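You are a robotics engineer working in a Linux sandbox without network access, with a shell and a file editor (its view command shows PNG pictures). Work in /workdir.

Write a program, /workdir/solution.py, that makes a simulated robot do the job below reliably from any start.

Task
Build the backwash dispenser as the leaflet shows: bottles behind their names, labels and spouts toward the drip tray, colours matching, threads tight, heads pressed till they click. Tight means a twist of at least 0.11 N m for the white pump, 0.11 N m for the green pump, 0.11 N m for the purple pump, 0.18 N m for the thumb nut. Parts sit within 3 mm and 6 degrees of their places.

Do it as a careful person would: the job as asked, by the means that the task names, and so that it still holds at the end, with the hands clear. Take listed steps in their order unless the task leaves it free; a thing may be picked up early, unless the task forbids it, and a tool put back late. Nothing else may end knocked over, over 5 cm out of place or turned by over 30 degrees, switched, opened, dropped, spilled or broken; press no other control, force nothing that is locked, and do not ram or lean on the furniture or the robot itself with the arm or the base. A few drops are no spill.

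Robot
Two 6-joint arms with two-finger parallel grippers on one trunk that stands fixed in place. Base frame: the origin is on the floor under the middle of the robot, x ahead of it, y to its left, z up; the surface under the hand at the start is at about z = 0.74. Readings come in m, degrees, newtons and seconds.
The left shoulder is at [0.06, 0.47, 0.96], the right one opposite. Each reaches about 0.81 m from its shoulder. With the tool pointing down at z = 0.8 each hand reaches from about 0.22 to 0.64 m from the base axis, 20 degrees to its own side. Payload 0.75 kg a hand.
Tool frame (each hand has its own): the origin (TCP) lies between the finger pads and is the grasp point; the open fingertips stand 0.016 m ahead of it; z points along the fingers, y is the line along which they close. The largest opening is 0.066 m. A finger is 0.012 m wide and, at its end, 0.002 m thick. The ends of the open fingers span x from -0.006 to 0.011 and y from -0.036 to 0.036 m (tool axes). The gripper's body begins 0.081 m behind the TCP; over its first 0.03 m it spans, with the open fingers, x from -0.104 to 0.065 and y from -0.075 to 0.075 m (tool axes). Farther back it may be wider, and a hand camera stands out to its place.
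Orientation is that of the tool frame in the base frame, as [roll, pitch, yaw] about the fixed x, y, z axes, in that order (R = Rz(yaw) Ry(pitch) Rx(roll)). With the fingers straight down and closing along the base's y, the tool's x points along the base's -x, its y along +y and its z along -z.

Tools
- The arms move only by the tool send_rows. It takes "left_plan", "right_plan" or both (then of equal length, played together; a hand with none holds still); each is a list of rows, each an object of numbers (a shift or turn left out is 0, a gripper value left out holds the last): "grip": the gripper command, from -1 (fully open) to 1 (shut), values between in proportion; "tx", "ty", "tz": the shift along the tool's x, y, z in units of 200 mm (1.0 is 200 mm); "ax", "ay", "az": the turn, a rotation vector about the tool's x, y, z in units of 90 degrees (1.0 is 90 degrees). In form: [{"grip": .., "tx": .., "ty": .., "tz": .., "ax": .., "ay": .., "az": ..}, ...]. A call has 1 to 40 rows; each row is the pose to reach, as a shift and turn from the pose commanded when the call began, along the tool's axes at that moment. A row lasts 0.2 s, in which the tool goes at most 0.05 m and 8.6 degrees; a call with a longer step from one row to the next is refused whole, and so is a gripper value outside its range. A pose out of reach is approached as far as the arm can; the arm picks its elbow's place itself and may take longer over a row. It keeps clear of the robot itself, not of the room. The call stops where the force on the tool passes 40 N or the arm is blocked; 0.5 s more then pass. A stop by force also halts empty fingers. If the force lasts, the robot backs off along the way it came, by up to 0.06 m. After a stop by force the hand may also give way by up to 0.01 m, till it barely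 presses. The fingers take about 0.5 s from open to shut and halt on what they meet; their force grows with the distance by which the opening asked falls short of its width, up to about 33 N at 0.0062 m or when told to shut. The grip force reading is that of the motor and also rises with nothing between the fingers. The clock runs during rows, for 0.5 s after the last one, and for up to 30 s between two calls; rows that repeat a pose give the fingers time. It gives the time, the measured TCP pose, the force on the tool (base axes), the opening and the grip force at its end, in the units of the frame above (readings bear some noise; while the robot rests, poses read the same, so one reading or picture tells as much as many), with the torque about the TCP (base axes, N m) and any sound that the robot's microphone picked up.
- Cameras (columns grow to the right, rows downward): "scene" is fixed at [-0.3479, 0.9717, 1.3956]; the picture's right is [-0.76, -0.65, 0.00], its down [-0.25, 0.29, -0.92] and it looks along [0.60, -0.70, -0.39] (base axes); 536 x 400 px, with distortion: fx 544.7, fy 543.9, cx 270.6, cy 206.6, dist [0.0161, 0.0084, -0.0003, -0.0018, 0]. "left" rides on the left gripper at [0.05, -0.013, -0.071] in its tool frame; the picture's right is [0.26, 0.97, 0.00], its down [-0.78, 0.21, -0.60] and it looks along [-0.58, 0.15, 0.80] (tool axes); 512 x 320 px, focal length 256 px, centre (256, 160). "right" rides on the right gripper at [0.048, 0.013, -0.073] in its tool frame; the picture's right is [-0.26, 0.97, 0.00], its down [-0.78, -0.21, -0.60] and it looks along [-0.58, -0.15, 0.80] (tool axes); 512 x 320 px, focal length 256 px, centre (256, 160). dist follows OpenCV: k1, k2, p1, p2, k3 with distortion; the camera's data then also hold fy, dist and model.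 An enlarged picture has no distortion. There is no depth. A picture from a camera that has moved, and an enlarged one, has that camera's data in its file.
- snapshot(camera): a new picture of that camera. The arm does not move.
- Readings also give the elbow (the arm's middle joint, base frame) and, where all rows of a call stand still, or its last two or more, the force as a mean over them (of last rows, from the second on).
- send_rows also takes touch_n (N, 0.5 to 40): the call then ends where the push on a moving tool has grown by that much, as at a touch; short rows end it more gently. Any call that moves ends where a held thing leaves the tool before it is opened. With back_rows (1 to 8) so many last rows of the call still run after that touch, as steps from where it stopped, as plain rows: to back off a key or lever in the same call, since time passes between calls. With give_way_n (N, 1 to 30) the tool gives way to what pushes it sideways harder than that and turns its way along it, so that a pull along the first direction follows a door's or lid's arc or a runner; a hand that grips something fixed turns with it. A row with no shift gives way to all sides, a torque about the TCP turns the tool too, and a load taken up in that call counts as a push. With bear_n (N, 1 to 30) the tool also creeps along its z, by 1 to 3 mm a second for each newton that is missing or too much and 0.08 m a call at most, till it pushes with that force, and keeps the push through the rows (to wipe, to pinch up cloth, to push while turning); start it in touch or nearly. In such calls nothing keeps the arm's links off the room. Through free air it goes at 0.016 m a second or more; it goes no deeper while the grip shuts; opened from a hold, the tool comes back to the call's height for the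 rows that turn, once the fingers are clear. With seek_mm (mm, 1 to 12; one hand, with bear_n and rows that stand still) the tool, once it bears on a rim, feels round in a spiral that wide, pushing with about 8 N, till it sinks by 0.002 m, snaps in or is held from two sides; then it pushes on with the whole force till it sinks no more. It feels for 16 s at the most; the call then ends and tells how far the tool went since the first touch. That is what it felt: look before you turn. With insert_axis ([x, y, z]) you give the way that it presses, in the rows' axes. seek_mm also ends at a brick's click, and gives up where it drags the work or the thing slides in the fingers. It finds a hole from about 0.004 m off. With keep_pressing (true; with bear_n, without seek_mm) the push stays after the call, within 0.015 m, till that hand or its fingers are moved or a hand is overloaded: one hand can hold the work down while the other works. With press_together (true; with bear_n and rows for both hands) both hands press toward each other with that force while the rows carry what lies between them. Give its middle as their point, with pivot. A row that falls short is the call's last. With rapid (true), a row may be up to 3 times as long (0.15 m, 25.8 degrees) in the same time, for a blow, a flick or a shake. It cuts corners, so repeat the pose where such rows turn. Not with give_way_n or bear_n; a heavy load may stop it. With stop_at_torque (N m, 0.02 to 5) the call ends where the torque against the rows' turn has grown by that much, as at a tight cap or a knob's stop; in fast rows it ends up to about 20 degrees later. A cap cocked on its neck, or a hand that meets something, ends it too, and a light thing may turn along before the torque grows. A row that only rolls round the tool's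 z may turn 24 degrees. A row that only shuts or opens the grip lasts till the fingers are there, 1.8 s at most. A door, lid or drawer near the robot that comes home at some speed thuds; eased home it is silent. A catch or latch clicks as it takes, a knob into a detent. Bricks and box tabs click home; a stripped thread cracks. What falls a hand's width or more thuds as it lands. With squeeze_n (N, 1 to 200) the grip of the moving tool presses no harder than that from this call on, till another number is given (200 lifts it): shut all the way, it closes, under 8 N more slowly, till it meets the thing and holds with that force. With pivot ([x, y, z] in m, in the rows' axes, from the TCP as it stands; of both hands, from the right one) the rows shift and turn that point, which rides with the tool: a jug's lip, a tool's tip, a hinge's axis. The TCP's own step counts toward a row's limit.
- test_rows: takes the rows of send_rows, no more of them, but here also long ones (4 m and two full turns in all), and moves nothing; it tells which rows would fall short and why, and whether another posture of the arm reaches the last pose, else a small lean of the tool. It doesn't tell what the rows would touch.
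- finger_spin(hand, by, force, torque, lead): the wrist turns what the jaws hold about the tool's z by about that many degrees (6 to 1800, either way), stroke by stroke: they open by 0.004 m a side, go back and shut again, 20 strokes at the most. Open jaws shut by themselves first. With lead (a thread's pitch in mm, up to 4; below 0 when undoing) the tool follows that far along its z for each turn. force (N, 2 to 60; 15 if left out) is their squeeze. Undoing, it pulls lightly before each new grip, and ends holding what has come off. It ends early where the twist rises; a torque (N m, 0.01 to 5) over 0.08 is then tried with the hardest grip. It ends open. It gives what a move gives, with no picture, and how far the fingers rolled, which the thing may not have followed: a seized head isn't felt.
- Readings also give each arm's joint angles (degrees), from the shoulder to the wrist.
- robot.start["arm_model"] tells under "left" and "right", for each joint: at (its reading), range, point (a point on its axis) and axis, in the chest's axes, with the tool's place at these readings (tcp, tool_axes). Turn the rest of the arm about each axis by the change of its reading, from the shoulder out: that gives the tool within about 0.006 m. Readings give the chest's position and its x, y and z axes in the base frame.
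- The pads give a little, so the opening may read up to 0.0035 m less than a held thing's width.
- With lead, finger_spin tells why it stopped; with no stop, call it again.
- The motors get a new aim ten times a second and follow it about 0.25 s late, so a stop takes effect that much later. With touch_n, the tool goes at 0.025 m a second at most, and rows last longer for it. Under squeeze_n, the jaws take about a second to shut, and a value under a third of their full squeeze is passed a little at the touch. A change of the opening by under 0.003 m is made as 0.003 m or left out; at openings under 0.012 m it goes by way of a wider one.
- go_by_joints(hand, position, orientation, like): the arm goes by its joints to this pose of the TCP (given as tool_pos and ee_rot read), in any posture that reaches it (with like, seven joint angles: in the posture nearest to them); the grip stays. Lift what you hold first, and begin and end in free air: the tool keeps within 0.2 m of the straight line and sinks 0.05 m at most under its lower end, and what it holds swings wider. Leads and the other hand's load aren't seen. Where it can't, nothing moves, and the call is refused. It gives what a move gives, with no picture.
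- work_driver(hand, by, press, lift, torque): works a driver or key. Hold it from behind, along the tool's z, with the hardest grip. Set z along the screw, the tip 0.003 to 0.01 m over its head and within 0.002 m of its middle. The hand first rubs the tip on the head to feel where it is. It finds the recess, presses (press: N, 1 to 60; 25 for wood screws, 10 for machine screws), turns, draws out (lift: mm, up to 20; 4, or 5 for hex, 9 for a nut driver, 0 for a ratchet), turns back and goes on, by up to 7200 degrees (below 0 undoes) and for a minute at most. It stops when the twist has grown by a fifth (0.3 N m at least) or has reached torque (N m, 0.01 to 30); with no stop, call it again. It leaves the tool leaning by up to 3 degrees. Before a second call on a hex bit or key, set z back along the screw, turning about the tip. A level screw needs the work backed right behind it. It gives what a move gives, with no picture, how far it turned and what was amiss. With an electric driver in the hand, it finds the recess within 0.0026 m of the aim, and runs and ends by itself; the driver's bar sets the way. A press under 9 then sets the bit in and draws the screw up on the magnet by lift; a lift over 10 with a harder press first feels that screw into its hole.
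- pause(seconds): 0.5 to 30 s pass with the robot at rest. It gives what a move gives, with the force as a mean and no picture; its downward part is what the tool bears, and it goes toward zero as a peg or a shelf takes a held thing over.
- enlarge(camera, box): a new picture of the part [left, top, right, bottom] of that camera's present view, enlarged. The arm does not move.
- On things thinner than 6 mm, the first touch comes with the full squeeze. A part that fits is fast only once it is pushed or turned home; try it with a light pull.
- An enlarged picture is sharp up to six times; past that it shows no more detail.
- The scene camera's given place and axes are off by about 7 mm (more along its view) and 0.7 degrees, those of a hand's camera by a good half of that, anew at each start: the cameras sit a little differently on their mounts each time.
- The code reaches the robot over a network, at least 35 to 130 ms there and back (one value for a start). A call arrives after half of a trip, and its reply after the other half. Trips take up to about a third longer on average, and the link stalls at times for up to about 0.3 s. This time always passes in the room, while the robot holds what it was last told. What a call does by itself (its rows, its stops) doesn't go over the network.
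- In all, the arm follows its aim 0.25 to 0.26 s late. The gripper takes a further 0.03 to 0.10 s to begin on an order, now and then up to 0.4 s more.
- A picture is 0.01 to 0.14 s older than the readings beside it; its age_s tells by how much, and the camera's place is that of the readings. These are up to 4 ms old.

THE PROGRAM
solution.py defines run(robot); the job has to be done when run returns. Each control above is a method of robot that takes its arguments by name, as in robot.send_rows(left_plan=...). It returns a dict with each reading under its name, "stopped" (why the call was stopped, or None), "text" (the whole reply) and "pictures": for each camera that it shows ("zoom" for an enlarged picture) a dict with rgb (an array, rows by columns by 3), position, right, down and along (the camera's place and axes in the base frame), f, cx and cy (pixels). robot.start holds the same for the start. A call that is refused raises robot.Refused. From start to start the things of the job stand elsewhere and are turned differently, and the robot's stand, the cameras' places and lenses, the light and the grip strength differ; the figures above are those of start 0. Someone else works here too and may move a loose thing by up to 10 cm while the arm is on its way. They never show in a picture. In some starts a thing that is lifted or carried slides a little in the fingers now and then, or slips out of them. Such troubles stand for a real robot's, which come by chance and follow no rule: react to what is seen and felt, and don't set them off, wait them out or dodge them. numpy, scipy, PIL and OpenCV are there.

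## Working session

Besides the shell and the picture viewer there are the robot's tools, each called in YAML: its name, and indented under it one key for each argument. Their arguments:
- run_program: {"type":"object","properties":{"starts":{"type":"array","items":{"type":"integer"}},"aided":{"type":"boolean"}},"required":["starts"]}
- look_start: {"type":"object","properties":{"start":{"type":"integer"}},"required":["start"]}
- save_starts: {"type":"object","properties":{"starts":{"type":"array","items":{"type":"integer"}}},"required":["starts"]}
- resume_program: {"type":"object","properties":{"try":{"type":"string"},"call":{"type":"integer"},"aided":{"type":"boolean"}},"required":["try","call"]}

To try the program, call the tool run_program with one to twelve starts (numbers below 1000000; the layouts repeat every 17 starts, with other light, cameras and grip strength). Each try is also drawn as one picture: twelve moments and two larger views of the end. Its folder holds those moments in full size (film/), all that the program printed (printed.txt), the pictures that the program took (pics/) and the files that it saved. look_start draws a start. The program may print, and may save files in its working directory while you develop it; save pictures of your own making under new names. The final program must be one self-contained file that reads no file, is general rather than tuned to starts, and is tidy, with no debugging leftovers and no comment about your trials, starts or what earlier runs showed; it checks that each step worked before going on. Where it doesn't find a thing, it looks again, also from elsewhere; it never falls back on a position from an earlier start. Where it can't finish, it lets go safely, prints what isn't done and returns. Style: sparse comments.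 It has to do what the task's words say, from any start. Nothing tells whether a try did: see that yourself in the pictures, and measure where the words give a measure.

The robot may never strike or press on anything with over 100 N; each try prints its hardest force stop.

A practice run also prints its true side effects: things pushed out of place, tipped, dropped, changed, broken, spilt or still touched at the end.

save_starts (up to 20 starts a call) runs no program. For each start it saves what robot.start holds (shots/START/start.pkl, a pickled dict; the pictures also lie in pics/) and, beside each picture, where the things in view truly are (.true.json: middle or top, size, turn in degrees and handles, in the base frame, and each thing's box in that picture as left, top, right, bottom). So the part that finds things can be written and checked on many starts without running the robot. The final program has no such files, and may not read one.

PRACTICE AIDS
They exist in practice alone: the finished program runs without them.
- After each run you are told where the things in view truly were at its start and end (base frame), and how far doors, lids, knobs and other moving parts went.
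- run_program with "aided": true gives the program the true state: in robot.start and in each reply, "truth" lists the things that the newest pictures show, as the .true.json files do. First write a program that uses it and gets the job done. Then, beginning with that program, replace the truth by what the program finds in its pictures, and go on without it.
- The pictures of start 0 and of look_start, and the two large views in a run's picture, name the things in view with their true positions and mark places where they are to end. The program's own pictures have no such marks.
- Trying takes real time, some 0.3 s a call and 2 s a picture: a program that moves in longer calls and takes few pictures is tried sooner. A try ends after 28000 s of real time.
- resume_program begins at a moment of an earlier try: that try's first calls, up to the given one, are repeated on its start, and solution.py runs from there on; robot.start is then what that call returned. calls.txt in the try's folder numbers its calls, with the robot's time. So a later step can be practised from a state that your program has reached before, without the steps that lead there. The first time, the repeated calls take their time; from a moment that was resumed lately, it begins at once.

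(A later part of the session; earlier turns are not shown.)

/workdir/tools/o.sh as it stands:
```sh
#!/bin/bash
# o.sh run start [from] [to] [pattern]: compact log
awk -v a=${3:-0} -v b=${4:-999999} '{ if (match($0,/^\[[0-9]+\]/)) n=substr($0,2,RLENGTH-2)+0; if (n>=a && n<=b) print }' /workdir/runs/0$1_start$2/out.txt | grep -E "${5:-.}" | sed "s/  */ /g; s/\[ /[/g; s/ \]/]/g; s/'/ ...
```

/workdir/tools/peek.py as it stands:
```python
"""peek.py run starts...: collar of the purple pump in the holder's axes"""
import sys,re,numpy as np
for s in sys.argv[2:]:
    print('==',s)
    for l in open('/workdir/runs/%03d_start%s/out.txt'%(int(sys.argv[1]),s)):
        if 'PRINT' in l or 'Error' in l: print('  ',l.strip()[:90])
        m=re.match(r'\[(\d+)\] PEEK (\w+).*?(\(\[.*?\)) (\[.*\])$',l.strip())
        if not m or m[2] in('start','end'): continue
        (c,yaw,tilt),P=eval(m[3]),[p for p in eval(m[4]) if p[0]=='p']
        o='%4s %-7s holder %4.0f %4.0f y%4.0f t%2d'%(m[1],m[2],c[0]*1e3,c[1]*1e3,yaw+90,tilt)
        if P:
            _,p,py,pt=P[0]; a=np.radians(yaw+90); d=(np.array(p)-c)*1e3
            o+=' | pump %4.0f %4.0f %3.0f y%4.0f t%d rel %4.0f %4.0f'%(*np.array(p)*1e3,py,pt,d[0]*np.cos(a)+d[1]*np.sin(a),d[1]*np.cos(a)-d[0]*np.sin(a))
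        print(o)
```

run_program:
  starts: [1,18,35,52,69,86,103,120,137,154,171,341]
  aided: true

```text
start 1: the program ran to its end; ended at 433 s after 259 calls; force stops 0; side effects: none; picture: runs/066_start1/film.png
truly, at the start (base frame, m): shampoo refill bottle middle [0.517, 0.447, 0.802], turned -103.0 degrees; conditioner refill bottle middle [0.425, 0.418, 0.802], turned -135.0 degrees; toner refill bottle middle [0.468, 0.328, 0.802], turned -51.0 degrees; locking bar middle [0.606, 0.432, 0.758], turned -86.0 degrees; drip tray middle [0.444, -0.038, 0.749], turned -86.0 degrees; drip grid middle [0.394, 0.212, 0.755], turned -84.0 degrees; white pump middle [0.421, -0.258, 0.752], turned -41.0 degrees; white pump head middle [0.587, -0.234, 0.749], turned -75.0 degrees; green pump middle [0.442, 0.061, 0.761], turned -6.0 degrees; green pump head middle [0.568, -0.397, 0.749], turned 81.0 degrees; purple pump middle [0.741, -0.227, 0.759], turned -81.0 degrees; purple pump head middle [0.596, -0.179, 0.749], turned -99.0 degrees; thumb nut middle [0.469, -0.178, 0.748], turned 158.0 degrees; thumb nut middle [0.47, -0.368, 0.748], turned -144.0 degrees; pump holder middle [0.702, -0.184, 0.796], turned -86.0 degrees; dispenser stand middle [0.588, 0.102, 0.804], turned -88.0 degrees
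truly, at the end (base frame, m): shampoo refill bottle middle [0.517, 0.447, 0.802], turned -103.0 degrees; conditioner refill bottle middle [0.425, 0.418, 0.802], turned -135.0 degrees; toner refill bottle middle [0.468, 0.328, 0.802], turned -51.0 degrees; locking bar middle [0.606, 0.432, 0.758], turned -86.0 degrees; drip tray middle [0.444, -0.038, 0.749], turned -86.0 degrees; drip grid middle [0.394, 0.212, 0.755], turned -84.0 degrees; white pump middle [0.421, -0.258, 0.752], turned -41.0 degrees; white pump head middle [0.362, 0.042, 0.749], turned -28.0 degrees; green pump middle [0.442, 0.061, 0.761], turned -6.0 degrees; green pump head middle [0.381, -0.023, 0.749], turned 153.0 degrees; purple pump middle [0.5, -0.279, 0.755], turned 10.0 degrees; purple pump head middle [0.369, -0.082, 0.749], turned -148.0 degrees; thumb nut middle [0.469, -0.178, 0.748], turned 158.0 degrees; thumb nut middle [0.47, -0.368, 0.748], turned -144.0 degrees

start 18: the program ran to its end; ended at 287 s after 176 calls; force stops 0; side effects: none; picture: runs/066_start18/film.png
truly, at the start (base frame, m): shampoo refill bottle middle [0.517, 0.447, 0.802], turned -103.0 degrees; conditioner refill bottle middle [0.425, 0.418, 0.802], turned -135.0 degrees; toner refill bottle middle [0.468, 0.329, 0.802], turned -51.0 degrees; locking bar middle [0.606, 0.432, 0.758], turned -86.0 degrees; drip tray middle [0.444, -0.038, 0.749], turned -86.0 degrees; drip grid middle [0.394, 0.212, 0.755], turned -84.0 degrees; white pump middle [0.421, -0.257, 0.752], turned -41.0 degrees; white pump head middle [0.587, -0.234, 0.749], turned -75.0 degrees; green pump middle [0.442, 0.061, 0.761], turned -6.0 degrees; green pump head middle [0.568, -0.397, 0.749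], turned 81.0 degrees; purple pump middle [0.742, -0.227, 0.759], turned -81.0 degrees; purple pump head middle [0.596, -0.179, 0.749], turned -99.0 degrees; thumb nut middle [0.469, -0.178, 0.748], turned 158.0 degrees; thumb nut middle [0.47, -0.368, 0.748], turned -144.0 degrees; dispenser stand middle [0.588, 0.102, 0.804], turned -88.0 degrees; bar rest middle [0.606, 0.432, 0.747], turned -86.0 degrees
truly, at the end (base frame, m): shampoo refill bottle middle [0.517, 0.447, 0.802], turned -103.0 degrees; conditioner refill bottle middle [0.425, 0.418, 0.802], turned -135.0 degrees; toner refill bottle middle [0.468, 0.329, 0.802], turned -51.0 degrees; locking bar middle [0.606, 0.432, 0.758], turned -86.0 degrees; drip tray middle [0.444, -0.038, 0.749], turned -86.0 degrees; drip grid middle [0.394, 0.212, 0.755], turned -84.0 degrees; white pump middle [0.421, -0.257, 0.752], turned -41.0 degrees; white pump head middle [0.365, 0.039, 0.749], turned -28.0 degrees; green pump middle [0.442, 0.061, 0.761], turned -6.0 degrees; green pump head middle [0.568, -0.397, 0.749], turned 81.0 degrees; purple pump middle [0.807, -0.226, 0.752], turned -25.0 degrees; purple pump head middle [0.37, -0.081, 0.749], turned -148.0 degrees; thumb nut middle [0.469, -0.178, 0.748], turned 158.0 degrees; thumb nut middle [0.47, -0.368, 0.748], turned -144.0 degrees; pump holder middle [0.554, -0.251, 0.796], turned -85.0 degrees; dispenser stand middle [0.588, 0.102, 0.804], turned -88.0 degrees
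SystemExit: too many troubles

start 35: the program ran to its end; ended at 471 s after 272 calls; force stops 0; side effects: none; picture: runs/066_start35/film.png
truly, at the start (base frame, m): shampoo refill bottle middle [0.517, 0.447, 0.802], turned -103.0 degrees; conditioner refill bottle middle [0.425, 0.418, 0.802], turned -135.0 degrees; toner refill bottle middle [0.468, 0.329, 0.802], turned -51.0 degrees; locking bar middle [0.606, 0.432, 0.758], turned -86.0 degrees; drip tray middle [0.444, -0.038, 0.749], turned -86.0 degrees; drip grid middle [0.394, 0.212, 0.755], turned -84.0 degrees; white pump middle [0.421, -0.257, 0.752], turned -41.0 degrees; white pump head middle [0.587, -0.234, 0.749], turned -75.0 degrees; green pump middle [0.442, 0.061, 0.761], turned -6.0 degrees; green pump head middle [0.568, -0.397, 0.749], turned 81.0 degrees; purple pump middle [0.742, -0.227, 0.759], turned -81.0 degrees; purple pump head middle [0.596, -0.179, 0.749], turned -99.0 degrees; thumb nut middle [0.469, -0.178, 0.748], turned 158.0 degrees; thumb nut middle [0.47, -0.368, 0.748], turned -144.0 degrees; dispenser stand middle [0.588, 0.102, 0.804], turned -88.0 degrees
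truly, at the end (base frame, m): shampoo refill bottle middle [0.517, 0.447, 0.802], turned -103.0 degrees; conditioner refill bottle middle [0.425, 0.418, 0.802], turned -135.0 degrees; toner refill bottle middle [0.468, 0.329, 0.802], turned -51.0 degrees; locking bar middle [0.606, 0.432, 0.758], turned -86.0 degrees; drip tray middle [0.444, -0.038, 0.749], turned -86.0 degrees; drip grid middle [0.394, 0.212, 0.755], turned -84.0 degrees; white pump middle [0.421, -0.258, 0.752], turned -41.0 degrees; white pump head middle [0.363, 0.039, 0.749], turned -28.0 degrees; green pump middle [0.442, 0.061, 0.761], turned -6.0 degrees; green pump head middle [0.376, -0.024, 0.749], turned -177.0 degrees; purple pump middle [0.751, -0.202, 0.755], turned -1.0 degrees; purple pump head middle [0.369, -0.084, 0.749], turned -148.0 degrees; thumb nut middle [0.469, -0.178, 0.748], turned 158.0 degrees; thumb nut middle [0.47, -0.368, 0.748], turned -144.0 degrees

start 52: the program ran to its end; ended at 351 s after 211 calls; force stops 0; side effects: none; picture: runs/066_start52/film.png
truly, at the start (base frame, m): shampoo refill bottle middle [0.517, 0.447, 0.802], turned -103.0 degrees; conditioner refill bottle middle [0.425, 0.418, 0.802], turned -135.0 degrees; toner refill bottle middle [0.468, 0.329, 0.802], turned -51.0 degrees; locking bar middle [0.606, 0.432, 0.758], turned -86.0 degrees; drip tray middle [0.444, -0.038, 0.749], turned -86.0 degrees; drip grid middle [0.394, 0.212, 0.755], turned -84.0 degrees; white pump middle [0.421, -0.257, 0.752], turned -41.0 degrees; white pump head middle [0.587, -0.234, 0.749], turned -75.0 degrees; green pump middle [0.442, 0.061, 0.761], turned -6.0 degrees; green pump head middle [0.568, -0.397,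 0.749], turned 81.0 degrees; purple pump middle [0.742, -0.227, 0.759], turned -81.0 degrees; purple pump head middle [0.596, -0.179, 0.749], turned -99.0 degrees; thumb nut middle [0.469, -0.178, 0.748], turned 158.0 degrees; thumb nut middle [0.47, -0.368, 0.748], turned -144.0 degrees; dispenser stand middle [0.588, 0.102, 0.804], turned -88.0 degrees
truly, at the end (base frame, m): shampoo refill bottle middle [0.517, 0.447, 0.802], turned -103.0 degrees; conditioner refill bottle middle [0.425, 0.418, 0.802], turned -135.0 degrees; toner refill bottle middle [0.468, 0.329, 0.802], turned -51.0 degrees; locking bar middle [0.606, 0.432, 0.758], turned -86.0 degrees; drip tray middle [0.444, -0.038, 0.749], turned -86.0 degrees; drip grid middle [0.394, 0.212, 0.755], turned -84.0 degrees; white pump middle [0.421, -0.258, 0.752], turned -41.0 degrees; white pump head middle [0.363, 0.039, 0.749], turned -28.0 degrees; green pump middle [0.442, 0.061, 0.761], turned -6.0 degrees; green pump head middle [0.568, -0.397, 0.749], turned 81.0 degrees; purple pump middle [0.353, -0.377, 0.746], turned 109.0 degrees; purple pump head middle [0.368, -0.081, 0.749], turned -148.0 degrees; thumb nut middle [0.469, -0.178, 0.748], turned 158.0 degrees; thumb nut middle [0.47, -0.368, 0.748], turned -144.0 degrees

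start 69: the program ran to its end; ended at 343 s after 200 calls; force stops 0; side effects: none; picture: runs/066_start69/film.png
truly, at the start (base frame, m): shampoo refill bottle middle [0.517, 0.447, 0.802], turned -103.0 degrees; conditioner refill bottle middle [0.425, 0.418, 0.802], turned -135.0 degrees; toner refill bottle middle [0.468, 0.328, 0.802], turned -51.0 degrees; locking bar middle [0.606, 0.432, 0.758], turned -86.0 degrees; drip tray middle [0.444, -0.038, 0.749], turned -86.0 degrees; drip grid middle [0.394, 0.212, 0.755], turned -84.0 degrees; white pump middle [0.421, -0.258, 0.752], turned -41.0 degrees; white pump head middle [0.587, -0.234, 0.749], turned -75.0 degrees; green pump middle [0.442, 0.061, 0.761], turned -6.0 degrees; green pump head middle [0.568, -0.397, 0.749], turned 81.0 degrees; purple pump middle [0.741, -0.227, 0.759], turned -81.0 degrees; purple pump head middle [0.596, -0.179, 0.749], turned -99.0 degrees; thumb nut middle [0.469, -0.178, 0.748], turned 158.0 degrees; thumb nut middle [0.47, -0.368, 0.748], turned -144.0 degrees; dispenser stand middle [0.588, 0.102, 0.804], turned -88.0 degrees; pump holder middle [0.702, -0.184, 0.796], turned -86.0 degrees
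truly, at the end (base frame, m): shampoo refill bottle middle [0.517, 0.447, 0.802], turned -103.0 degrees; conditioner refill bottle middle [0.425, 0.418, 0.802], turned -135.0 degrees; toner refill bottle middle [0.468, 0.328, 0.802], turned -51.0 degrees; locking bar middle [0.606, 0.432, 0.758], turned -86.0 degrees; drip tray middle [0.444, -0.038, 0.749], turned -86.0 degrees; drip grid middle [0.394, 0.212, 0.755], turned -84.0 degrees; white pump middle [0.421, -0.258, 0.752], turned -41.0 degrees; white pump head middle [0.364, 0.037, 0.749], turned -28.0 degrees; green pump middle [0.442, 0.061, 0.761], turned -6.0 degrees; green pump head middle [0.568, -0.397, 0.749], turned 81.0 degrees; purple pump middle [0.359, -0.376, 0.755], turned 116.0 degrees; purple pump head middle [0.368, -0.082, 0.749], turned -148.0 degrees; thumb nut middle [0.469, -0.178, 0.748], turned 158.0 degrees; thumb nut middle [0.47, -0.368, 0.748], turned -144.0 degrees

start 86: the program ran to its end; ended at 465 s after 274 calls; force stops 0; side effects: none; picture: runs/066_start86/film.png
truly, at the start (base frame, m): shampoo refill bottle middle [0.517, 0.447, 0.802], turned -103.0 degrees; conditioner refill bottle middle [0.425, 0.418, 0.802], turned -135.0 degrees; toner refill bottle middle [0.468, 0.328, 0.802], turned -51.0 degrees; locking bar middle [0.606, 0.432, 0.758], turned -86.0 degrees; drip tray middle [0.444, -0.038, 0.749], turned -86.0 degrees; drip grid middle [0.394, 0.212, 0.755], turned -84.0 degrees; white pump middle [0.421, -0.258, 0.752], turned -41.0 degrees; white pump head middle [0.587, -0.234, 0.749], turned -75.0 degrees; green pump middle [0.442, 0.061, 0.761], turned -6.0 degrees; green pump head middle [0.568, -0.397, 0.749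], turned 81.0 degrees; purple pump middle [0.741, -0.227, 0.759], turned -81.0 degrees; purple pump head middle [0.596, -0.179, 0.749], turned -99.0 degrees; thumb nut middle [0.469, -0.178, 0.748], turned 158.0 degrees; thumb nut middle [0.47, -0.368, 0.748], turned -144.0 degrees; pump holder middle [0.702, -0.184, 0.796], turned -86.0 degrees; dispenser stand middle [0.588, 0.102, 0.804], turned -88.0 degrees
truly, at the end (base frame, m): shampoo refill bottle middle [0.517, 0.447, 0.802], turned -103.0 degrees; conditioner refill bottle middle [0.425, 0.418, 0.802], turned -135.0 degrees; toner refill bottle middle [0.468, 0.328, 0.802], turned -51.0 degrees; locking bar middle [0.606, 0.432, 0.758], turned -86.0 degrees; drip tray middle [0.444, -0.038, 0.749], turned -86.0 degrees; drip grid middle [0.394, 0.212, 0.755], turned -84.0 degrees; white pump middle [0.421, -0.258, 0.752], turned -41.0 degrees; white pump head middle [0.365, 0.039, 0.749], turned -28.0 degrees; green pump middle [0.442, 0.061, 0.761], turned -6.0 degrees; green pump head middle [0.369, 0.109, 0.749], turned -178.0 degrees; purple pump middle [0.617, -0.108, 0.755], turned -76.0 degrees; purple pump head middle [0.37, -0.081, 0.749], turned -148.0 degrees; thumb nut middle [0.469, -0.178, 0.748], turned 158.0 degrees; thumb nut middle [0.47, -0.368, 0.748], turned -144.0 degrees

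start 103: the program ran to its end; ended at 480 s after 299 calls; force stops 0; side effects: none; picture: runs/066_start103/film.png
truly, at the start (base frame, m): shampoo refill bottle middle [0.517, 0.447, 0.802], turned -103.0 degrees; conditioner refill bottle middle [0.425, 0.418, 0.802], turned -135.0 degrees; toner refill bottle middle [0.468, 0.328, 0.802], turned -51.0 degrees; locking bar middle [0.606, 0.432, 0.758], turned -86.0 degrees; drip tray middle [0.444, -0.038, 0.749], turned -86.0 degrees; drip grid middle [0.394, 0.212, 0.755], turned -84.0 degrees; white pump middle [0.421, -0.258, 0.752], turned -41.0 degrees; white pump head middle [0.587, -0.234, 0.749], turned -75.0 degrees; green pump middle [0.442, 0.061, 0.761], turned -6.0 degrees; green pump head middle [0.568, -0.397, 0.749], turned 81.0 degrees; purple pump middle [0.741, -0.227, 0.759], turned -81.0 degrees; purple pump head middle [0.596, -0.179, 0.749], turned -99.0 degrees; thumb nut middle [0.469, -0.178, 0.748], turned 158.0 degrees; thumb nut middle [0.47, -0.368, 0.748], turned -144.0 degrees
truly, at the end (base frame, m): shampoo refill bottle middle [0.517, 0.447, 0.802], turned -103.0 degrees; conditioner refill bottle middle [0.425, 0.418, 0.802], turned -135.0 degrees; toner refill bottle middle [0.468, 0.328, 0.802], turned -51.0 degrees; locking bar middle [0.606, 0.432, 0.758], turned -86.0 degrees; drip tray middle [0.444, -0.038, 0.749], turned -86.0 degrees; drip grid middle [0.394, 0.212, 0.755], turned -84.0 degrees; white pump middle [0.421, -0.258, 0.752], turned -41.0 degrees; white pump head middle [0.587, -0.234, 0.749], turned -75.0 degrees; green pump middle [0.442, 0.061, 0.761], turned -6.0 degrees; green pump head middle [0.568, -0.397,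 0.749], turned 81.0 degrees; purple pump middle [0.619, -0.379, 0.755], turned 25.0 degrees; purple pump head middle [0.596, -0.179, 0.749], turned -99.0 degrees; thumb nut middle [0.469, -0.178, 0.748], turned 158.0 degrees; thumb nut middle [0.47, -0.368, 0.748], turned -144.0 degrees

start 120: the program ran to its end; ended at 151 s after 104 calls; force stops 0; side effects: none; picture: runs/066_start120/film.png
truly, at the start (base frame, m): shampoo refill bottle middle [0.517, 0.447, 0.802], turned -103.0 degrees; conditioner refill bottle middle [0.425, 0.418, 0.802], turned -135.0 degrees; toner refill bottle middle [0.468, 0.329, 0.802], turned -51.0 degrees; locking bar middle [0.606, 0.432, 0.758], turned -86.0 degrees; drip tray middle [0.444, -0.038, 0.749], turned -86.0 degrees; drip grid middle [0.394, 0.212, 0.755], turned -84.0 degrees; white pump middle [0.421, -0.257, 0.752], turned -41.0 degrees; white pump head middle [0.587, -0.234, 0.749], turned -75.0 degrees; green pump middle [0.442, 0.061, 0.761], turned -6.0 degrees; green pump head middle [0.568, -0.397, 0.749], turned 81.0 degrees; purple pump middle [0.742, -0.227, 0.759], turned -81.0 degrees; purple pump head middle [0.596, -0.179, 0.749], turned -99.0 degrees; thumb nut middle [0.469, -0.178, 0.748], turned 158.0 degrees; thumb nut middle [0.47, -0.368, 0.748], turned -144.0 degrees; dispenser stand middle [0.588, 0.102, 0.804], turned -88.0 degrees; pump holder middle [0.702, -0.184, 0.796], turned -86.0 degrees
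truly, at the end (base frame, m): shampoo refill bottle middle [0.517, 0.447, 0.802], turned -103.0 degrees; conditioner refill bottle middle [0.425, 0.418, 0.802], turned -135.0 degrees; toner refill bottle middle [0.468, 0.329, 0.802], turned -51.0 degrees; locking bar middle [0.606, 0.432, 0.758], turned -86.0 degrees; drip tray middle [0.444, -0.038, 0.749], turned -86.0 degrees; drip grid middle [0.394, 0.212, 0.755], turned -84.0 degrees; white pump middle [0.421, -0.257, 0.752], turned -41.0 degrees; white pump head middle [0.587, -0.234, 0.749], turned -75.0 degrees; green pump middle [0.442, 0.061, 0.761], turned -6.0 degrees; green pump head middle [0.568, -0.397, 0.749], turned 81.0 degrees; purple pump middle [0.742, -0.227, 0.759], turned -81.0 degrees; purple pump head middle [0.596, -0.179, 0.749], turned -99.0 degrees; thumb nut middle [0.469, -0.178, 0.748], turned 158.0 degrees; thumb nut middle [0.47, -0.368, 0.748], turned -144.0 degrees

start 137: the program ran to its end; ended at 513 s after 291 calls; force stops 0; side effects: none; picture: runs/066_start137/film.png
truly, at the start (base frame, m): shampoo refill bottle middle [0.517, 0.447, 0.802], turned -103.0 degrees; conditioner refill bottle middle [0.425, 0.418, 0.802], turned -135.0 degrees; toner refill bottle middle [0.468, 0.328, 0.802], turned -51.0 degrees; locking bar middle [0.606, 0.432, 0.758], turned -86.0 degrees; drip tray middle [0.444, -0.038, 0.749], turned -86.0 degrees; drip grid middle [0.394, 0.212, 0.755], turned -84.0 degrees; white pump middle [0.421, -0.258, 0.752], turned -41.0 degrees; white pump head middle [0.587, -0.234, 0.749], turned -75.0 degrees; green pump middle [0.442, 0.061, 0.761], turned -6.0 degrees; green pump head middle [0.568, -0.397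, 0.749], turned 81.0 degrees; purple pump middle [0.741, -0.227, 0.759], turned -81.0 degrees; purple pump head middle [0.596, -0.179, 0.749], turned -99.0 degrees; thumb nut middle [0.469, -0.178, 0.748], turned 158.0 degrees; thumb nut middle [0.47, -0.368, 0.748], turned -144.0 degrees; dispenser stand middle [0.588, 0.102, 0.804], turned -88.0 degrees
truly, at the end (base frame, m): shampoo refill bottle middle [0.517, 0.447, 0.802], turned -103.0 degrees; conditioner refill bottle middle [0.425, 0.418, 0.802], turned -135.0 degrees; toner refill bottle middle [0.468, 0.328, 0.802], turned -51.0 degrees; locking bar middle [0.606, 0.432, 0.758], turned -86.0 degrees; drip tray middle [0.444, -0.038, 0.749], turned -86.0 degrees; drip grid middle [0.394, 0.212, 0.755], turned -84.0 degrees; white pump middle [0.421, -0.258, 0.752], turned -41.0 degrees; white pump head middle [0.587, -0.234, 0.749], turned -75.0 degrees; green pump middle [0.442, 0.061, 0.761], turned -6.0 degrees; green pump head middle [0.568, -0.397, 0.749], turned 81.0 degrees; purple pump middle [0.519, -0.27, 0.755], turned -137.0 degrees; purple pump head middle [0.37, -0.085, 0.749], turned -148.0 degrees; thumb nut middle [0.469, -0.178, 0.748], turned 158.0 degrees; thumb nut middle [0.47, -0.368, 0.748], turned -144.0 degrees

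start 154: the program ran to its end; ended at 427 s after 256 calls; force stops 0; side effects: none; picture: runs/066_start154/film.png
truly, at the start (base frame, m): shampoo refill bottle middle [0.517, 0.447, 0.802], turned -103.0 degrees; conditioner refill bottle middle [0.425, 0.418, 0.802], turned -135.0 degrees; toner refill bottle middle [0.468, 0.328, 0.802], turned -51.0 degrees; locking bar middle [0.606, 0.432, 0.758], turned -86.0 degrees; drip tray middle [0.444, -0.038, 0.749], turned -86.0 degrees; drip grid middle [0.394, 0.212, 0.755], turned -84.0 degrees; white pump middle [0.421, -0.258, 0.752], turned -41.0 degrees; white pump head middle [0.587, -0.234, 0.749], turned -75.0 degrees; green pump middle [0.442, 0.061, 0.761], turned -6.0 degrees; green pump head middle [0.568, -0.397, 0.749], turned 81.0 degrees; purple pump middle [0.741, -0.227, 0.759], turned -81.0 degrees; purple pump head middle [0.596, -0.179, 0.749], turned -99.0 degrees; thumb nut middle [0.469, -0.178, 0.748], turned 158.0 degrees; thumb nut middle [0.47, -0.368, 0.748], turned -144.0 degrees; dispenser stand middle [0.588, 0.102, 0.804], turned -88.0 degrees; bar rest middle [0.606, 0.432, 0.747], turned -86.0 degrees
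truly, at the end (base frame, m): shampoo refill bottle middle [0.517, 0.447, 0.802], turned -103.0 degrees; conditioner refill bottle middle [0.425, 0.418, 0.802], turned -135.0 degrees; toner refill bottle middle [0.468, 0.328, 0.802], turned -51.0 degrees; locking bar middle [0.606, 0.432, 0.758], turned -86.0 degrees; drip tray middle [0.444, -0.038, 0.749], turned -86.0 degrees; drip grid middle [0.394, 0.212, 0.755], turned -84.0 degrees; white pump middle [0.421, -0.258, 0.752], turned -41.0 degrees; white pump head middle [0.587, -0.234, 0.749], turned -75.0 degrees; green pump middle [0.442, 0.061, 0.761], turned -6.0 degrees; green pump head middle [0.568, -0.397, 0.749], turned 81.0 degrees; purple pump middle [0.826, -0.399, 0.752], turned -10.0 degrees; purple pump head middle [0.596, -0.179, 0.749], turned -99.0 degrees; thumb nut middle [0.469, -0.178, 0.748], turned 158.0 degrees; thumb nut middle [0.47, -0.368, 0.748], turned -144.0 degrees; pump holder middle [0.677, -0.417, 0.796], turned -99.0 degrees
SystemExit: too many troubles

start 171: the program ran to its end; ended at 430 s after 274 calls; force stops 0; side effects: none; picture: runs/066_start171/film.png
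truly, at the start (base frame, m): shampoo refill bottle middle [0.517, 0.447, 0.802], turned -103.0 degrees; conditioner refill bottle middle [0.425, 0.418, 0.802], turned -135.0 degrees; toner refill bottle middle [0.468, 0.328, 0.802], turned -51.0 degrees; locking bar middle [0.606, 0.432, 0.758], turned -86.0 degrees; drip tray middle [0.444, -0.038, 0.749], turned -86.0 degrees; drip grid middle [0.394, 0.212, 0.755], turned -84.0 degrees; white pump middle [0.421, -0.258, 0.752], turned -41.0 degrees; white pump head middle [0.587, -0.234, 0.749], turned -75.0 degrees; green pump middle [0.442, 0.061, 0.761], turned -6.0 degrees; green pump head middle [0.568, -0.397, 0.749], turned 81.0 degrees; purple pump middle [0.741, -0.227, 0.759], turned -81.0 degrees; purple pump head middle [0.596, -0.179, 0.749], turned -99.0 degrees; thumb nut middle [0.469, -0.178, 0.748], turned 158.0 degrees; thumb nut middle [0.47, -0.368, 0.748], turned -144.0 degrees; dispenser stand middle [0.588, 0.102, 0.804], turned -88.0 degrees; pump holder middle [0.702, -0.184, 0.796], turned -86.0 degrees
truly, at the end (base frame, m): shampoo refill bottle middle [0.517, 0.447, 0.802], turned -103.0 degrees; conditioner refill bottle middle [0.425, 0.418, 0.802], turned -135.0 degrees; toner refill bottle middle [0.468, 0.328, 0.802], turned -51.0 degrees; locking bar middle [0.606, 0.432, 0.758], turned -86.0 degrees; drip tray middle [0.444, -0.038, 0.749], turned -86.0 degrees; drip grid middle [0.394, 0.212, 0.755], turned -84.0 degrees; white pump middle [0.421, -0.258, 0.752], turned -41.0 degrees; white pump head middle [0.587, -0.234, 0.749], turned -75.0 degrees; green pump middle [0.442, 0.061, 0.761], turned -6.0 degrees; green pump head middle [0.568, -0.397, 0.749], turned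 81.0 degrees; purple pump middle [0.523, -0.268, 0.752], turned -148.0 degrees; purple pump head middle [0.596, -0.179, 0.749], turned -99.0 degrees; thumb nut middle [0.469, -0.178, 0.748], turned 158.0 degrees; thumb nut middle [0.47, -0.368, 0.748], turned -144.0 degrees

start 341: the program ran to its end; ended at 272 s after 170 calls; force stops 0; side effects: none; picture: runs/066_start341/film.png
truly, at the start (base frame, m): shampoo refill bottle middle [0.517, 0.447, 0.802], turned -103.0 degrees; conditioner refill bottle middle [0.425, 0.418, 0.802], turned -135.0 degrees; toner refill bottle middle [0.468, 0.329, 0.802], turned -51.0 degrees; locking bar middle [0.606, 0.432, 0.758], turned -86.0 degrees; drip tray middle [0.444, -0.038, 0.749], turned -86.0 degrees; drip grid middle [0.394, 0.212, 0.755], turned -84.0 degrees; white pump middle [0.421, -0.257, 0.752], turned -41.0 degrees; white pump head middle [0.587, -0.234, 0.749], turned -75.0 degrees; green pump middle [0.442, 0.061, 0.761], turned -6.0 degrees; green pump head middle [0.568, -0.397, 0.749], turned 81.0 degrees; purple pump middle [0.742, -0.227, 0.759], turned -81.0 degrees; purple pump head middle [0.596, -0.179, 0.749], turned -99.0 degrees; thumb nut middle [0.469, -0.178, 0.748], turned 158.0 degrees; thumb nut middle [0.47, -0.368, 0.748], turned -144.0 degrees; dispenser stand middle [0.588, 0.102, 0.804], turned -88.0 degrees; pump holder middle [0.702, -0.184, 0.796], turned -86.0 degrees
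truly, at the end (base frame, m): shampoo refill bottle middle [0.517, 0.447, 0.802], turned -103.0 degrees; conditioner refill bottle middle [0.425, 0.418, 0.802], turned -135.0 degrees; toner refill bottle middle [0.468, 0.329, 0.802], turned -51.0 degrees; locking bar middle [0.606, 0.432, 0.758], turned -86.0 degrees; drip tray middle [0.444, -0.038, 0.749], turned -86.0 degrees; drip grid middle [0.394, 0.212, 0.755], turned -84.0 degrees; white pump middle [0.421, -0.257, 0.752], turned -41.0 degrees; white pump head middle [0.587, -0.234, 0.749], turned -75.0 degrees; green pump middle [0.442, 0.061, 0.761], turned -6.0 degrees; green pump head middle [0.568, -0.397, 0.749], turned 81.0 degrees; purple pump middle [0.82, -0.392, 0.755], turned 174.0 degrees; purple pump head middle [0.596, -0.179, 0.749], turned -99.0 degrees; thumb nut middle [0.469, -0.178, 0.748], turned 158.0 degrees; thumb nut middle [0.47, -0.368, 0.748], turned -144.0 degrees; pump holder middle [0.681, -0.403, 0.796], turned -110.0 degrees; dispenser stand middle [0.588, 0.102, 0.804], turned -88.0 degrees
SystemExit: too many troubles
```

```bash
cd /workdir; python3 tools/peek.py 66 1 18 35 52 69 86 103 120 137 154 171 341 | grep -v gripped | grep -v "peek(" | uniq -f1 | cut -c1-100; W=200 tools/o.sh 66 120 0 9999 | tail -12
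```

```text
== 1
 154 hauled  holder  560 -249 y   5 t 0 | pump  767 -227 752 y 175 t82 rel  208    4
 194 hauled  holder  529 -403 y -25 t 0
   [216] PRINT got purple pump
 232 hauled  holder  556 -248 y   5 t 0 | pump  500 -279 755 y  10 t88 rel  -58  -26
 250 hauled  holder  700 -188 y   4 t 0 | pump  500 -279 755 y  10 t88 rel -206  -77
== 18
 154 hauled  holder  554 -251 y   5 t 0
   [173] PRINT Trouble: the purple pump is out of reach.
== 35
 158 hauled  holder  562 -251 y   2 t 0 | pump  681 -257 752 y  44 t82 rel  119  -10
 203 hauled  holder  501 -438 y -36 t 0
   [225] PRINT got purple pump
 243 hauled  holder  559 -249 y   3 t 0 | pump  649 -210 752 y  62 t82 rel   92   34
 262 hauled  holder  702 -184 y   6 t 0 | pump  751 -202 755 y  -1 t88 rel   47  -23
== 52
 157 hauled  holder  567 -254 y  -2 t 0 | pump  736 -229 752 y-155 t82 rel  168   31
   [187] PRINT got purple pump
 202 hauled  holder  701 -188 y   5 t 0
== 69
 144 hauled  holder  567 -253 y   1 t 0 | pump  738 -231 752 y-167 t82 rel  171   19
   [179] PRINT got purple pump
 191 hauled  holder  702 -188 y   6 t 0
== 86
 159 hauled  holder  582 -245 y   2 t 0 | pump  689 -251 752 y  45 t82 rel  107  -10
 204 hauled  holder  512 -450 y -40 t 0
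   [232] PRINT got purple pump
 247 hauled  holder  578 -247 y   0 t 0 | pump  607 -148 756 y-115 t88 rel   29   99
 265 hauled  holder  706 -189 y   5 t 0 | pump  617 -108 755 y -76 t88 rel  -82   88
== 103
 161 hauled  holder  698 -349 y -10 t 0 | pump  745 -396 759 y -60 t76 rel   54  -38
 187 hauled  holder  684 -405 y -15 t 0 | pump  780 -404 752 y  24 t82 rel   92   26
 214 hauled  holder  695 -186 y   3 t 0
   [235] PRINT got purple pump
 249 hauled  holder  685 -405 y -14 t 0 | pump  619 -379 755 y  25 t88 rel  -70    9
 268 hauled  holder  695 -348 y -13 t 0 | pump  619 -379 755 y  25 t88 rel  -67  -47
 290 hauled  holder  704 -179 y   4 t 0 | pump  619 -379 755 y  25 t88 rel  -99 -194
== 120
== 137
 132 hauled  holder  694 -348 y  -9 t 0 | pump  740 -394 759 y -63 t76 rel   53  -38
 158 hauled  holder  681 -423 y  -8 t 0 | pump  779 -410 752 y 180 t82 rel   95   27
 205 hauled  holder  664 -184 y  13 t 0
   [227] PRINT got purple pump
 241 hauled  holder  679 -426 y  -7 t 0
 261 hauled  holder  694 -347 y -11 t 0 | pump  519 -270 755 y-137 t88 rel -186   42
 282 hauled  holder  704 -180 y   3 t 0 | pump  519 -270 755 y-137 t88 rel -189  -80
== 154
 212 hauled  holder  689 -361 y -11 t 0 | pump  738 -406 759 y -57 t76 rel   57  -35
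 238 hauled  holder  677 -417 y  -9 t 0 | pump  826 -399 752 y -10 t82 rel  144   41
   [253] PRINT Trouble: the purple pump is out of reach.
== 171
 130 hauled  holder  694 -343 y  -9 t 0 | pump  744 -387 759 y -56 t76 rel   56  -36
 156 hauled  holder  685 -401 y  -8 t 0 | pump  800 -372 755 y-170 t88 rel  110   45
 184 hauled  holder  663 -160 y  13 t 0
   [209] PRINT got purple pump
 224 hauled  holder  685 -401 y  -7 t 0 | pump  523 -268 752 y-148 t82 rel -177  112
 243 hauled  holder  689 -342 y -11 t 0 | pump  523 -268 752 y-148 t82 rel -177   41
 264 hauled  holder  703 -181 y   4 t 0 | pump  523 -268 752 y-148 t82 rel -186  -74
== 341
 126 hauled  holder  697 -347 y  -9 t 0 | pump  741 -395 759 y -67 t76 rel   51  -41
 153 hauled  holder  681 -403 y -20 t 0 | pump  820 -392 755 y 174 t88 rel  127   58
   [167] PRINT Trouble: the purple pump is out of reach.
[87] recheck (True, white bottle, False, [517.8 443.5 740.1] yaw -12.4 tilt 0.0)
[90] recheck (True, tray, False, [445.3 -39.9 740.] yaw 4.0 tilt 0.0)
[93] recheck (True, bar, False, [608.8 429.7 754.1] yaw 3.8 tilt 0.0)
[97] recheck (True, nut, False, [469.1 -369.9 740.] yaw 0.0 tilt 0.0)
[100] recheck (True, green head, False, [549.7 -397.4 740.] yaw 171.1 tilt 0.0)
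[100] STEP explore True () clock 145.7 real 170
[100] checkpoint 100
[100] STEP return_holder True () clock 145.7 real 170
[100] checkpoint 100
[104] STEP rest True () clock 151.2 real 173
[104] checkpoint 104
[104] end: real 173 s, cpu 22 s, clock 151.2
```

```bash
cd /workdir && cp tmp/src73/j_clear.py src/j_clear.py; W=200 tools/o.sh 66 120 0 9999 "purple pump,|holder," | cut -c1-150| tail -8; cat src/h_find.py | sed -n 60,330p
```

```text
[54] discover (right, 43, [bottle, bottle, grid, bar, nut, purple pump, green pump, green head, white pump])
[63] discover (right, 56, [bar, nut, purple pump, green pump, green head, white pump])

class World(Bearings):
    """Knows where the things are; self.things holds those that are found."""

    def __init__(self, robot):
        super().__init__(robot)
        kinds = ['holder', 'bottle', 'bottle', 'bottle', 'tray', 'grid', 'bar', 'nut', 'nut']
        self.parts = [Part(kind, np.eye(4)) for kind in kinds]
        self.parts += [Part(kind, np.eye(4), colour) for colour in reversed(TINTS) for kind in ('pump', 'head')]
        self.names = Node(np.eye(4), self.stand, SHAPES['names'])
        self.rough = set()

    def all(self, kind, colour=None):
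        return [part for part in self.parts if part.kind == kind and colour in (None, part.colour)]

    def missing(self):
        return [part for part in self.parts if part not in self.things]

    def loose(self):
        return [part for part in self.parts if part in self.things and not part.parent]

    def assembly(self):
        return [b for b in self.things if self.stand in b.chain()]

    def solids(self, part):
        return [b for b in self.things if b is not part and b.kind not in ('leaflet', 'rest')]

    def seeds(self, arm, wide, part):
        """Places where the picture shows enough of the part's colour and no known thing accounts for it."""
        tint, height, width, reach = LOOKS[part.kind][:4]
        beneath = ['stand', 'tray', 'holder'] * (part.kind in SMALL)
        if part.fallen and not tint & DARK:
            beneath += ['stand', 'tray', 'grid', 'rest'] + ['bar'] * (part.colour != 'white')
        beneath += ['pump', 'head'] * (part.kind == 'nut')
        known = [arm.fingers] + [self.names] * (not part.fallen) + [b for b in self.things if b.kind not in beneath]
        X = wide.lift(np.dstack(np.meshgrid(*map(np.arange, wide.size))), TABLE + height * MM)
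        mask = (wide.tints & (tint or TINTS[part.colour]) > 0) & ~silhouette(wide, known) & (self.inland(X) > -0.02)
        mask &= norm(X - wide.camera.p) < 0.6
        mask = cv2.morphologyEx(mask.astype(np.uint8), cv2.MORPH_CLOSE, np.ones((5, 5)))
        thick = 2 * cv2.distanceTransform(np.pad(mask, 1), cv2.DIST_L2, 3)[1:-1, 1:-1] * wide.local(X)[..., 2] / wide.f
        merit = np.where(thick > width * MM, np.minimum(thick / (width * MM), 2.2) + thick, 0)
        if part.colour == 'white':
            merit *= np.exp(2 * wide.shades[..., 2])
        for _ in range(3):
            if merit.max() > 0:
                seed = X.reshape(-1, 3)[merit.argmax()]
                merit[norm(X - seed) < max(1.3 * reach, 25) * MM] = 0
                yield seed
        if part.fallen and wide.inside(wide.project(np.r_[part.p[:2], TABLE])):
            yield np.r_[part.p[:2], TABLE + height * MM]

    def guesses(self, wide, part, seed):
        """Poses in which the part would show at the seed."""
        step, period = LOOKS[part.kind][4:]
        for z in (0, 11, 20, 30, 114) if part.fallen else (0,):
            p = np.r_[wide.lift(wide.project(seed), seed[2] + z * MM)[:2], TABLE + z * MM]
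            if not z or min(b.shape.distance(apply(inv(b.T), [p]))[0] for b in self.solids(part)) < part.shape.radius / 2:
                for T in restings(part):
                    yaws = range(0, period, step) if abs(T[2, 2]) > 0.99 else range(0, 360, min(step, 15))
                    yield from (flat(*p, yaw) @ T for yaw in yaws)

    def coloured(self, wide, part):
        """The share of the part that shows its colours; zero if the table or another part's colour shows instead."""
        X = apply(part.T, part.shape.spots)
        shown, tints = wide.shows(X, self.bodies(part)), wide.at(wide.tints, X)
        votes = {colour: (tints & tint > 0)[shown & (part.shape.tints == OWN)].sum() for colour, tint in TINTS.items()}
        bare = (tints == BARE)[shown].sum() > (0.3 if part.kind in ('grid', *SMALL) else 0.12) * shown.sum()
        if bare or max(votes.values()) > votes.get(part.colour, 0):
            return 0
        return (tints & part.tints > 0)[shown].sum() / max(shown.sum(), 1)

    def likeness(self, wide, part, fit):
        """How far edges and colours bear a part out; zero if they, or its place, speak against it."""
        colours = self.coloured(wide, part)
        in_view = wide.shows(apply(part.T, part.shape.edges[::4, :3]), self.bodies(part)).mean()
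        if fit.score(part) < 0.74 or colours < 0.35 or in_view < 0.5 or norm(part.middle - wide.camera.p) > 0.75:
            return 0
        pushed = [b for b in self.loose() if part.fallen and (part.kind not in SMALL or b.colour != part.colour)]
        sunk = max(overlap(part, b) / (3 if b in pushed else 1) for b in self.solids(part))
        buried = (TABLE - apply(part.T, part.shape.corners)[:, 2].min()) / MM
        if sunk > 8 or buried > 20 or self.inland(part.middle) < -0.07:
            return 0
        if part.kind == 'bar' and not part.fallen:
            rests = [b for b in self.things if b.kind == 'rest']
            on_rest = all((np.abs(apply(inv(b.T), part.p)[:2]) < (0.03, 0.1)).all() for b in rests)
            if on_rest != (part.p[2] > TABLE + 7 * MM):
                return 0
        return max(fit.score(part) + 0.3 * colours - 0.015 * part.fallen * max(abs(max(sunk, buried)) - 3, 0), 0)

    def in_gutter(self, arm, wide, bar):
        """Whether the bar has fallen between the grid's handles and the bottles, whose colours it mirrors there."""
        probe, others, found = Node(self.stand.T @ GUTTER, None, bar.shape), self.bodies(bar), []
        for span in (6, 3):
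            Fit([wide], self.assembly(), {arm.hand: spread(3, 0.3)}, others, span)
        for probe.T in sweep([wide], probe, [probe.T], apply(frame(probe.T), lattice(2, 120, 2)), others, 3):
            fit = Fit([wide], [probe], {probe: spread(1, 1)}, others, 2.5)
            found.append((fit.score(probe) * (fit.seen.get(probe, 0) > 45), probe.T))
        score, T = max(found, key=lambda f: f[0])
        if score > 0.8:
            bar.T = T
        return score > 0.8

    def is_phantom(self, arm, pics, tray):
        """Whether the stand's edges show where the tray would hide them, for its empty seat looks much like it."""
        ghost, others, hand = Node(inv(arm.hand.T) @ tray.T, arm.hand, tray.shape), self.bodies(tray), arm.hand.rel
        for span in (6, 3):
            covered = Fit(pics, [self.stand], {arm.hand: spread(3, 0.3)}, others + [ghost], span)
        bare = Fit(pics, [self.stand], {}, others, 2)
        arm.hand.rel = hand
        covers = sum(bare.seen.values()) - sum(covered.seen.values())
        return covers > 5 and sum(bare.found.values()) - sum(covered.found.values()) > 0.75 * covers

    def locate(self, arm, wide, part, poses, reach, phantom=None):
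        """Tries the poses, each slid by up to some mm, and keeps the best if the pictures bear it out."""
        if part.kind == 'bar' and part.fallen and self.in_gutter(arm, wide, part):
            return True
        others, hand, best = self.bodies(part), arm.hand.rel, (0, 0, part.T)
        found = search(wide, part, poses, reach, others, 2 if part.kind in SMALL else 4, 3 if phantom is None else 25)
        if phantom is not None:
            found = [f for f in found if np.abs(apply(inv(phantom) @ f[1], np.outer(pm(0.1), EY))[:, 0]).max() > 0.025]
        found = [T for score, T in found[:3] if score > max(0.3, found[0][0] - 0.08)]
        if not found:
            return False
        pics = arm.enlarge(wide, np.vstack([apply(T, part.shape.corners) for T in found])) or [wide]
        if part.kind not in SMALL:
            step = 1.5 * MM / norm(part.shape.corners[:, :2]).max() / DEG
            poses = [about(apply(T, part.shape.middle), turn(EZ, k * step)) @ T for T in found for k in range(-4, 5)]
            found = [T for _, T in search(pics[0], part, poses, 9, others, 1.2, 4)]
        if part.fallen and part.kind in OVERTURNED:
            found += [T @ OVERTURNED[part.kind] for T in found]
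            found += [about(apply(T, part.shape.middle), turn(axis, angle)) @ T
                      for T in found for axis in (EX, EY, EZ) for angle in pm(0.2 / part.shape.radius)]
        for part.T in found:
            for span in (6, 2.5):
                fit = Fit(pics, [part], {part: looseness(part), arm.hand: spread((1, 1, 2.5), 0.3)}, others, span,
                          {arm.hand: hand})
            likeness = self.likeness(wide, part, fit)
            best = max(best, (likeness * fit.seen.get(part, 0) ** (0.15 * part.fallen), likeness, part.T), key=lambda b: b[0])
            arm.hand.rel = hand
        _, likeness, part.T = best
        if likeness and part.kind == 'tray' and part.fallen and self.is_phantom(arm, pics, part):
            return phantom is None and self.locate(arm, wide, part, poses, reach, part.T)
        if likeness:
            whole = wide.shows(apply(part.T, part.shape.spots), [arm.fingers]).all()
            near = norm(wide.camera.p - part.middle) < 0.42
            (self.rough.discard if whole and near and likeness > 1.05 else self.rough.add)(part)
        return likeness > 0

    def discover(self, arm, wide):
        failed = set()
        for part in self.missing():
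            for seed in () if repr(part) in failed else self.seeds(arm, wide, part):
                if self.locate(arm, wide, part, list(self.guesses(wide, part, seed)), LOOKS[part.kind][3]):
                    self.rough.update(b for b in self.loose() if part.fallen and overlap(part, b) > -8)
                    self.things.append(part)
                    break
            else:
                failed.add(repr(part))
        self.read_labels(wide)

    def lose(self, part):
        self.things.remove(part)
        part.attach(None)
        part.forget_label()

    def survey(self, near=None):
        """Looks over the bench, from ever new places, till nothing is missing."""
        X = apply(self.bench, [(x, y, 0.015) for x in np.arange(-0.26, 0.3, 0.03) for y in np.arange(-0.6, 0.61, 0.03)])

        def around(point):
            return np.exp(-(norm((X - point)[:, :2]) / 0.13) ** 2)
        weights = np.ones(len(X)) if near is None else 0.004 + around(near)
        for view in itertools.count():
            missing = self.missing()
            if not missing or (view > 23 and near is None and missing == self.all('holder')):
                self.parts = [part for part in self.parts if part not in missing]
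                self.floor = TABLE
                return
            if view == 32:
                raise Trouble(f'cannot find: {missing}')
            self.floor = TABLE + (0.13 if any(part.shape.hi[2] > 0.1 for part in missing) else 0.06)
            if view == 3 and near is not None:
                self.rough.update(p for p in self.loose() if norm((p.middle - near)[:2]) < 0.12)
            if view in (10, 20):
                weights = np.sqrt(weights)
                for part in missing:
                    part.fallen |= view > 10 and near is not None and part.kind != 'holder'
                for part in [p for p in self.loose() if view > 10 or p in self.rough]:
                    if self.missing() and not self.recheck(part):
                        weights, self.floor = weights + around(part.middle), TABLE + 0.13
            targets = X[self.chance.choice(len(X), 9, p=weights / weights.sum())]
            views = [(self.vantage(arm, X, weights * (0.6 if arm in self.parked else 1), targets,
                                   (0.33 if view < 12 else 0.26,), self.things), arm) for arm in self.arms]
            (_, q), arm = max(views, key=lambda v: v[0][0])
            self.go(arm, q)
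            wide = arm.picture()
            self.discover(arm, wide)
            c = wide.local(X)
            seen = arm.sees(c) * np.minimum(0.33 / norm(c), 1) ** 2
            weights *= 1 - seen * np.where(hidden(arm.camera.p, X, self.things), 0.35, 0.8)

    def view(self, part):
        """Takes a wide picture from where the part shows best."""
        X = apply(part.T, part.shape.middle + 1.25 * (part.shape.points[::7] - part.shape.middle))
        X[:, 2] = np.maximum(X[:, 2], TABLE + 0.01)
        far = 0.18 + part.shape.radius * 0.8
        targets = part.middle + self.chance.normal(0, (0.02, 0.02, 0), (2, 3))

        def wish(Q, C):
            """A new place, and not from straight above, where metal glares."""
            overhead = unit(C[:, :3, 3] - part.middle)[:, 2] > 0.93
            return np.minimum(0.7 + np.abs(Q - arm.q).max(1) / 100, np.where(overhead, 0.7, 1))
        views = []
        for arm in self.arms:
            views.append((self.vantage(arm, X, 0.85 if arm in self.parked else 1, targets, far * np.array([1, 1.3, 1.7]),
                                       self.solids(part), far, wish), arm))
        (_, q), arm = max(views, key=lambda v: v[0][0])
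        self.go(arm, q)
        return arm, arm.picture()

    def recheck(self, part):
        arm, wide = self.view(part)
        poses = [about(part.middle, turn(EZ, k * LOOKS[part.kind][4])) @ part.T for k in (-1, 0, 1)]
        if self.locate(arm, wide, part, poses, LOOKS[part.kind][3] * 0.6 + 20 if part in self.rough else 20):
            self.read_labels(wide)
            return True
        self.lose(part)
        self.discover(arm, wide)
        return False

    def inspect(self, part):
        """Looks closely at a part that lies on the bench, and for it if it is gone."""
        for _ in range(3):
            if part in self.things and self.recheck(part):
                return
            self.survey(part.middle)

    def regain(self):
        for part in self.missing():
            self.survey(part.middle)

    def label(self, bottle, face):
        """Points on the label if it is on this face, and the way the face looks."""
        F = bottle.T @ turn(EZ, 90 * face)
        return apply(F, np.array([(-27.5, y, z) for z in range(23, 75, 7) for y in range(-10, 11, 5)]) * MM), -F[:3, 0]

    def faces_shown(self, wide, bottle):
        """For each face that the picture shows plainly, the colour of its label, or None if it has none."""
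        probe, read = Node(bottle.T, None, SHAPES['bottle']), {}
        for span in (8, 3):
            fit = Fit([wide], [probe], {probe: spread((5, 5, 1), (0.3, 0.3, 1))}, self.bodies(bottle), span)
        for face in range(4) if fit.score(probe) > 0.6 else ():
            X, normal = self.label(probe, face)
            shown = wide.shows(X, self.bodies(bottle))
            if shown.mean() > 0.4 and unit(wide.camera.p - X.mean(0)) @ normal > 0.22:
                shades = wide.at(wide.shades, X[shown])
                r, b, light = np.median(shades[shades[:, 2] >= np.median(shades[:, 2])], axis=0)
                for colour, (hue, slack, dimmest) in LABELS.items():
                    share = np.mean(norm(shades[:, :2] - hue) < slack + 0.03)
                    if norm(np.subtract((r, b), hue)) < slack and light > dimmest and share > 0.6:
                        read[face] = colour
                if r > 0.03 and b < 0.05 and norm(wide.camera.p - bottle.middle) < 0.4 and tilt_of(bottle.T) < 25:
                    read[face] = None
        return read

    def read_labels(self, wide):
        bottles = self.all('bottle')
        if any(bottle not in self.things for bottle in bottles):
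            return      # one that is not found yet may stand in front of another
        for bottle in [bottle for bottle in bottles if bottle.shape is not SHAPES['labelled']]:
            for face, colour in self.faces_shown(wide, bottle).items():
```

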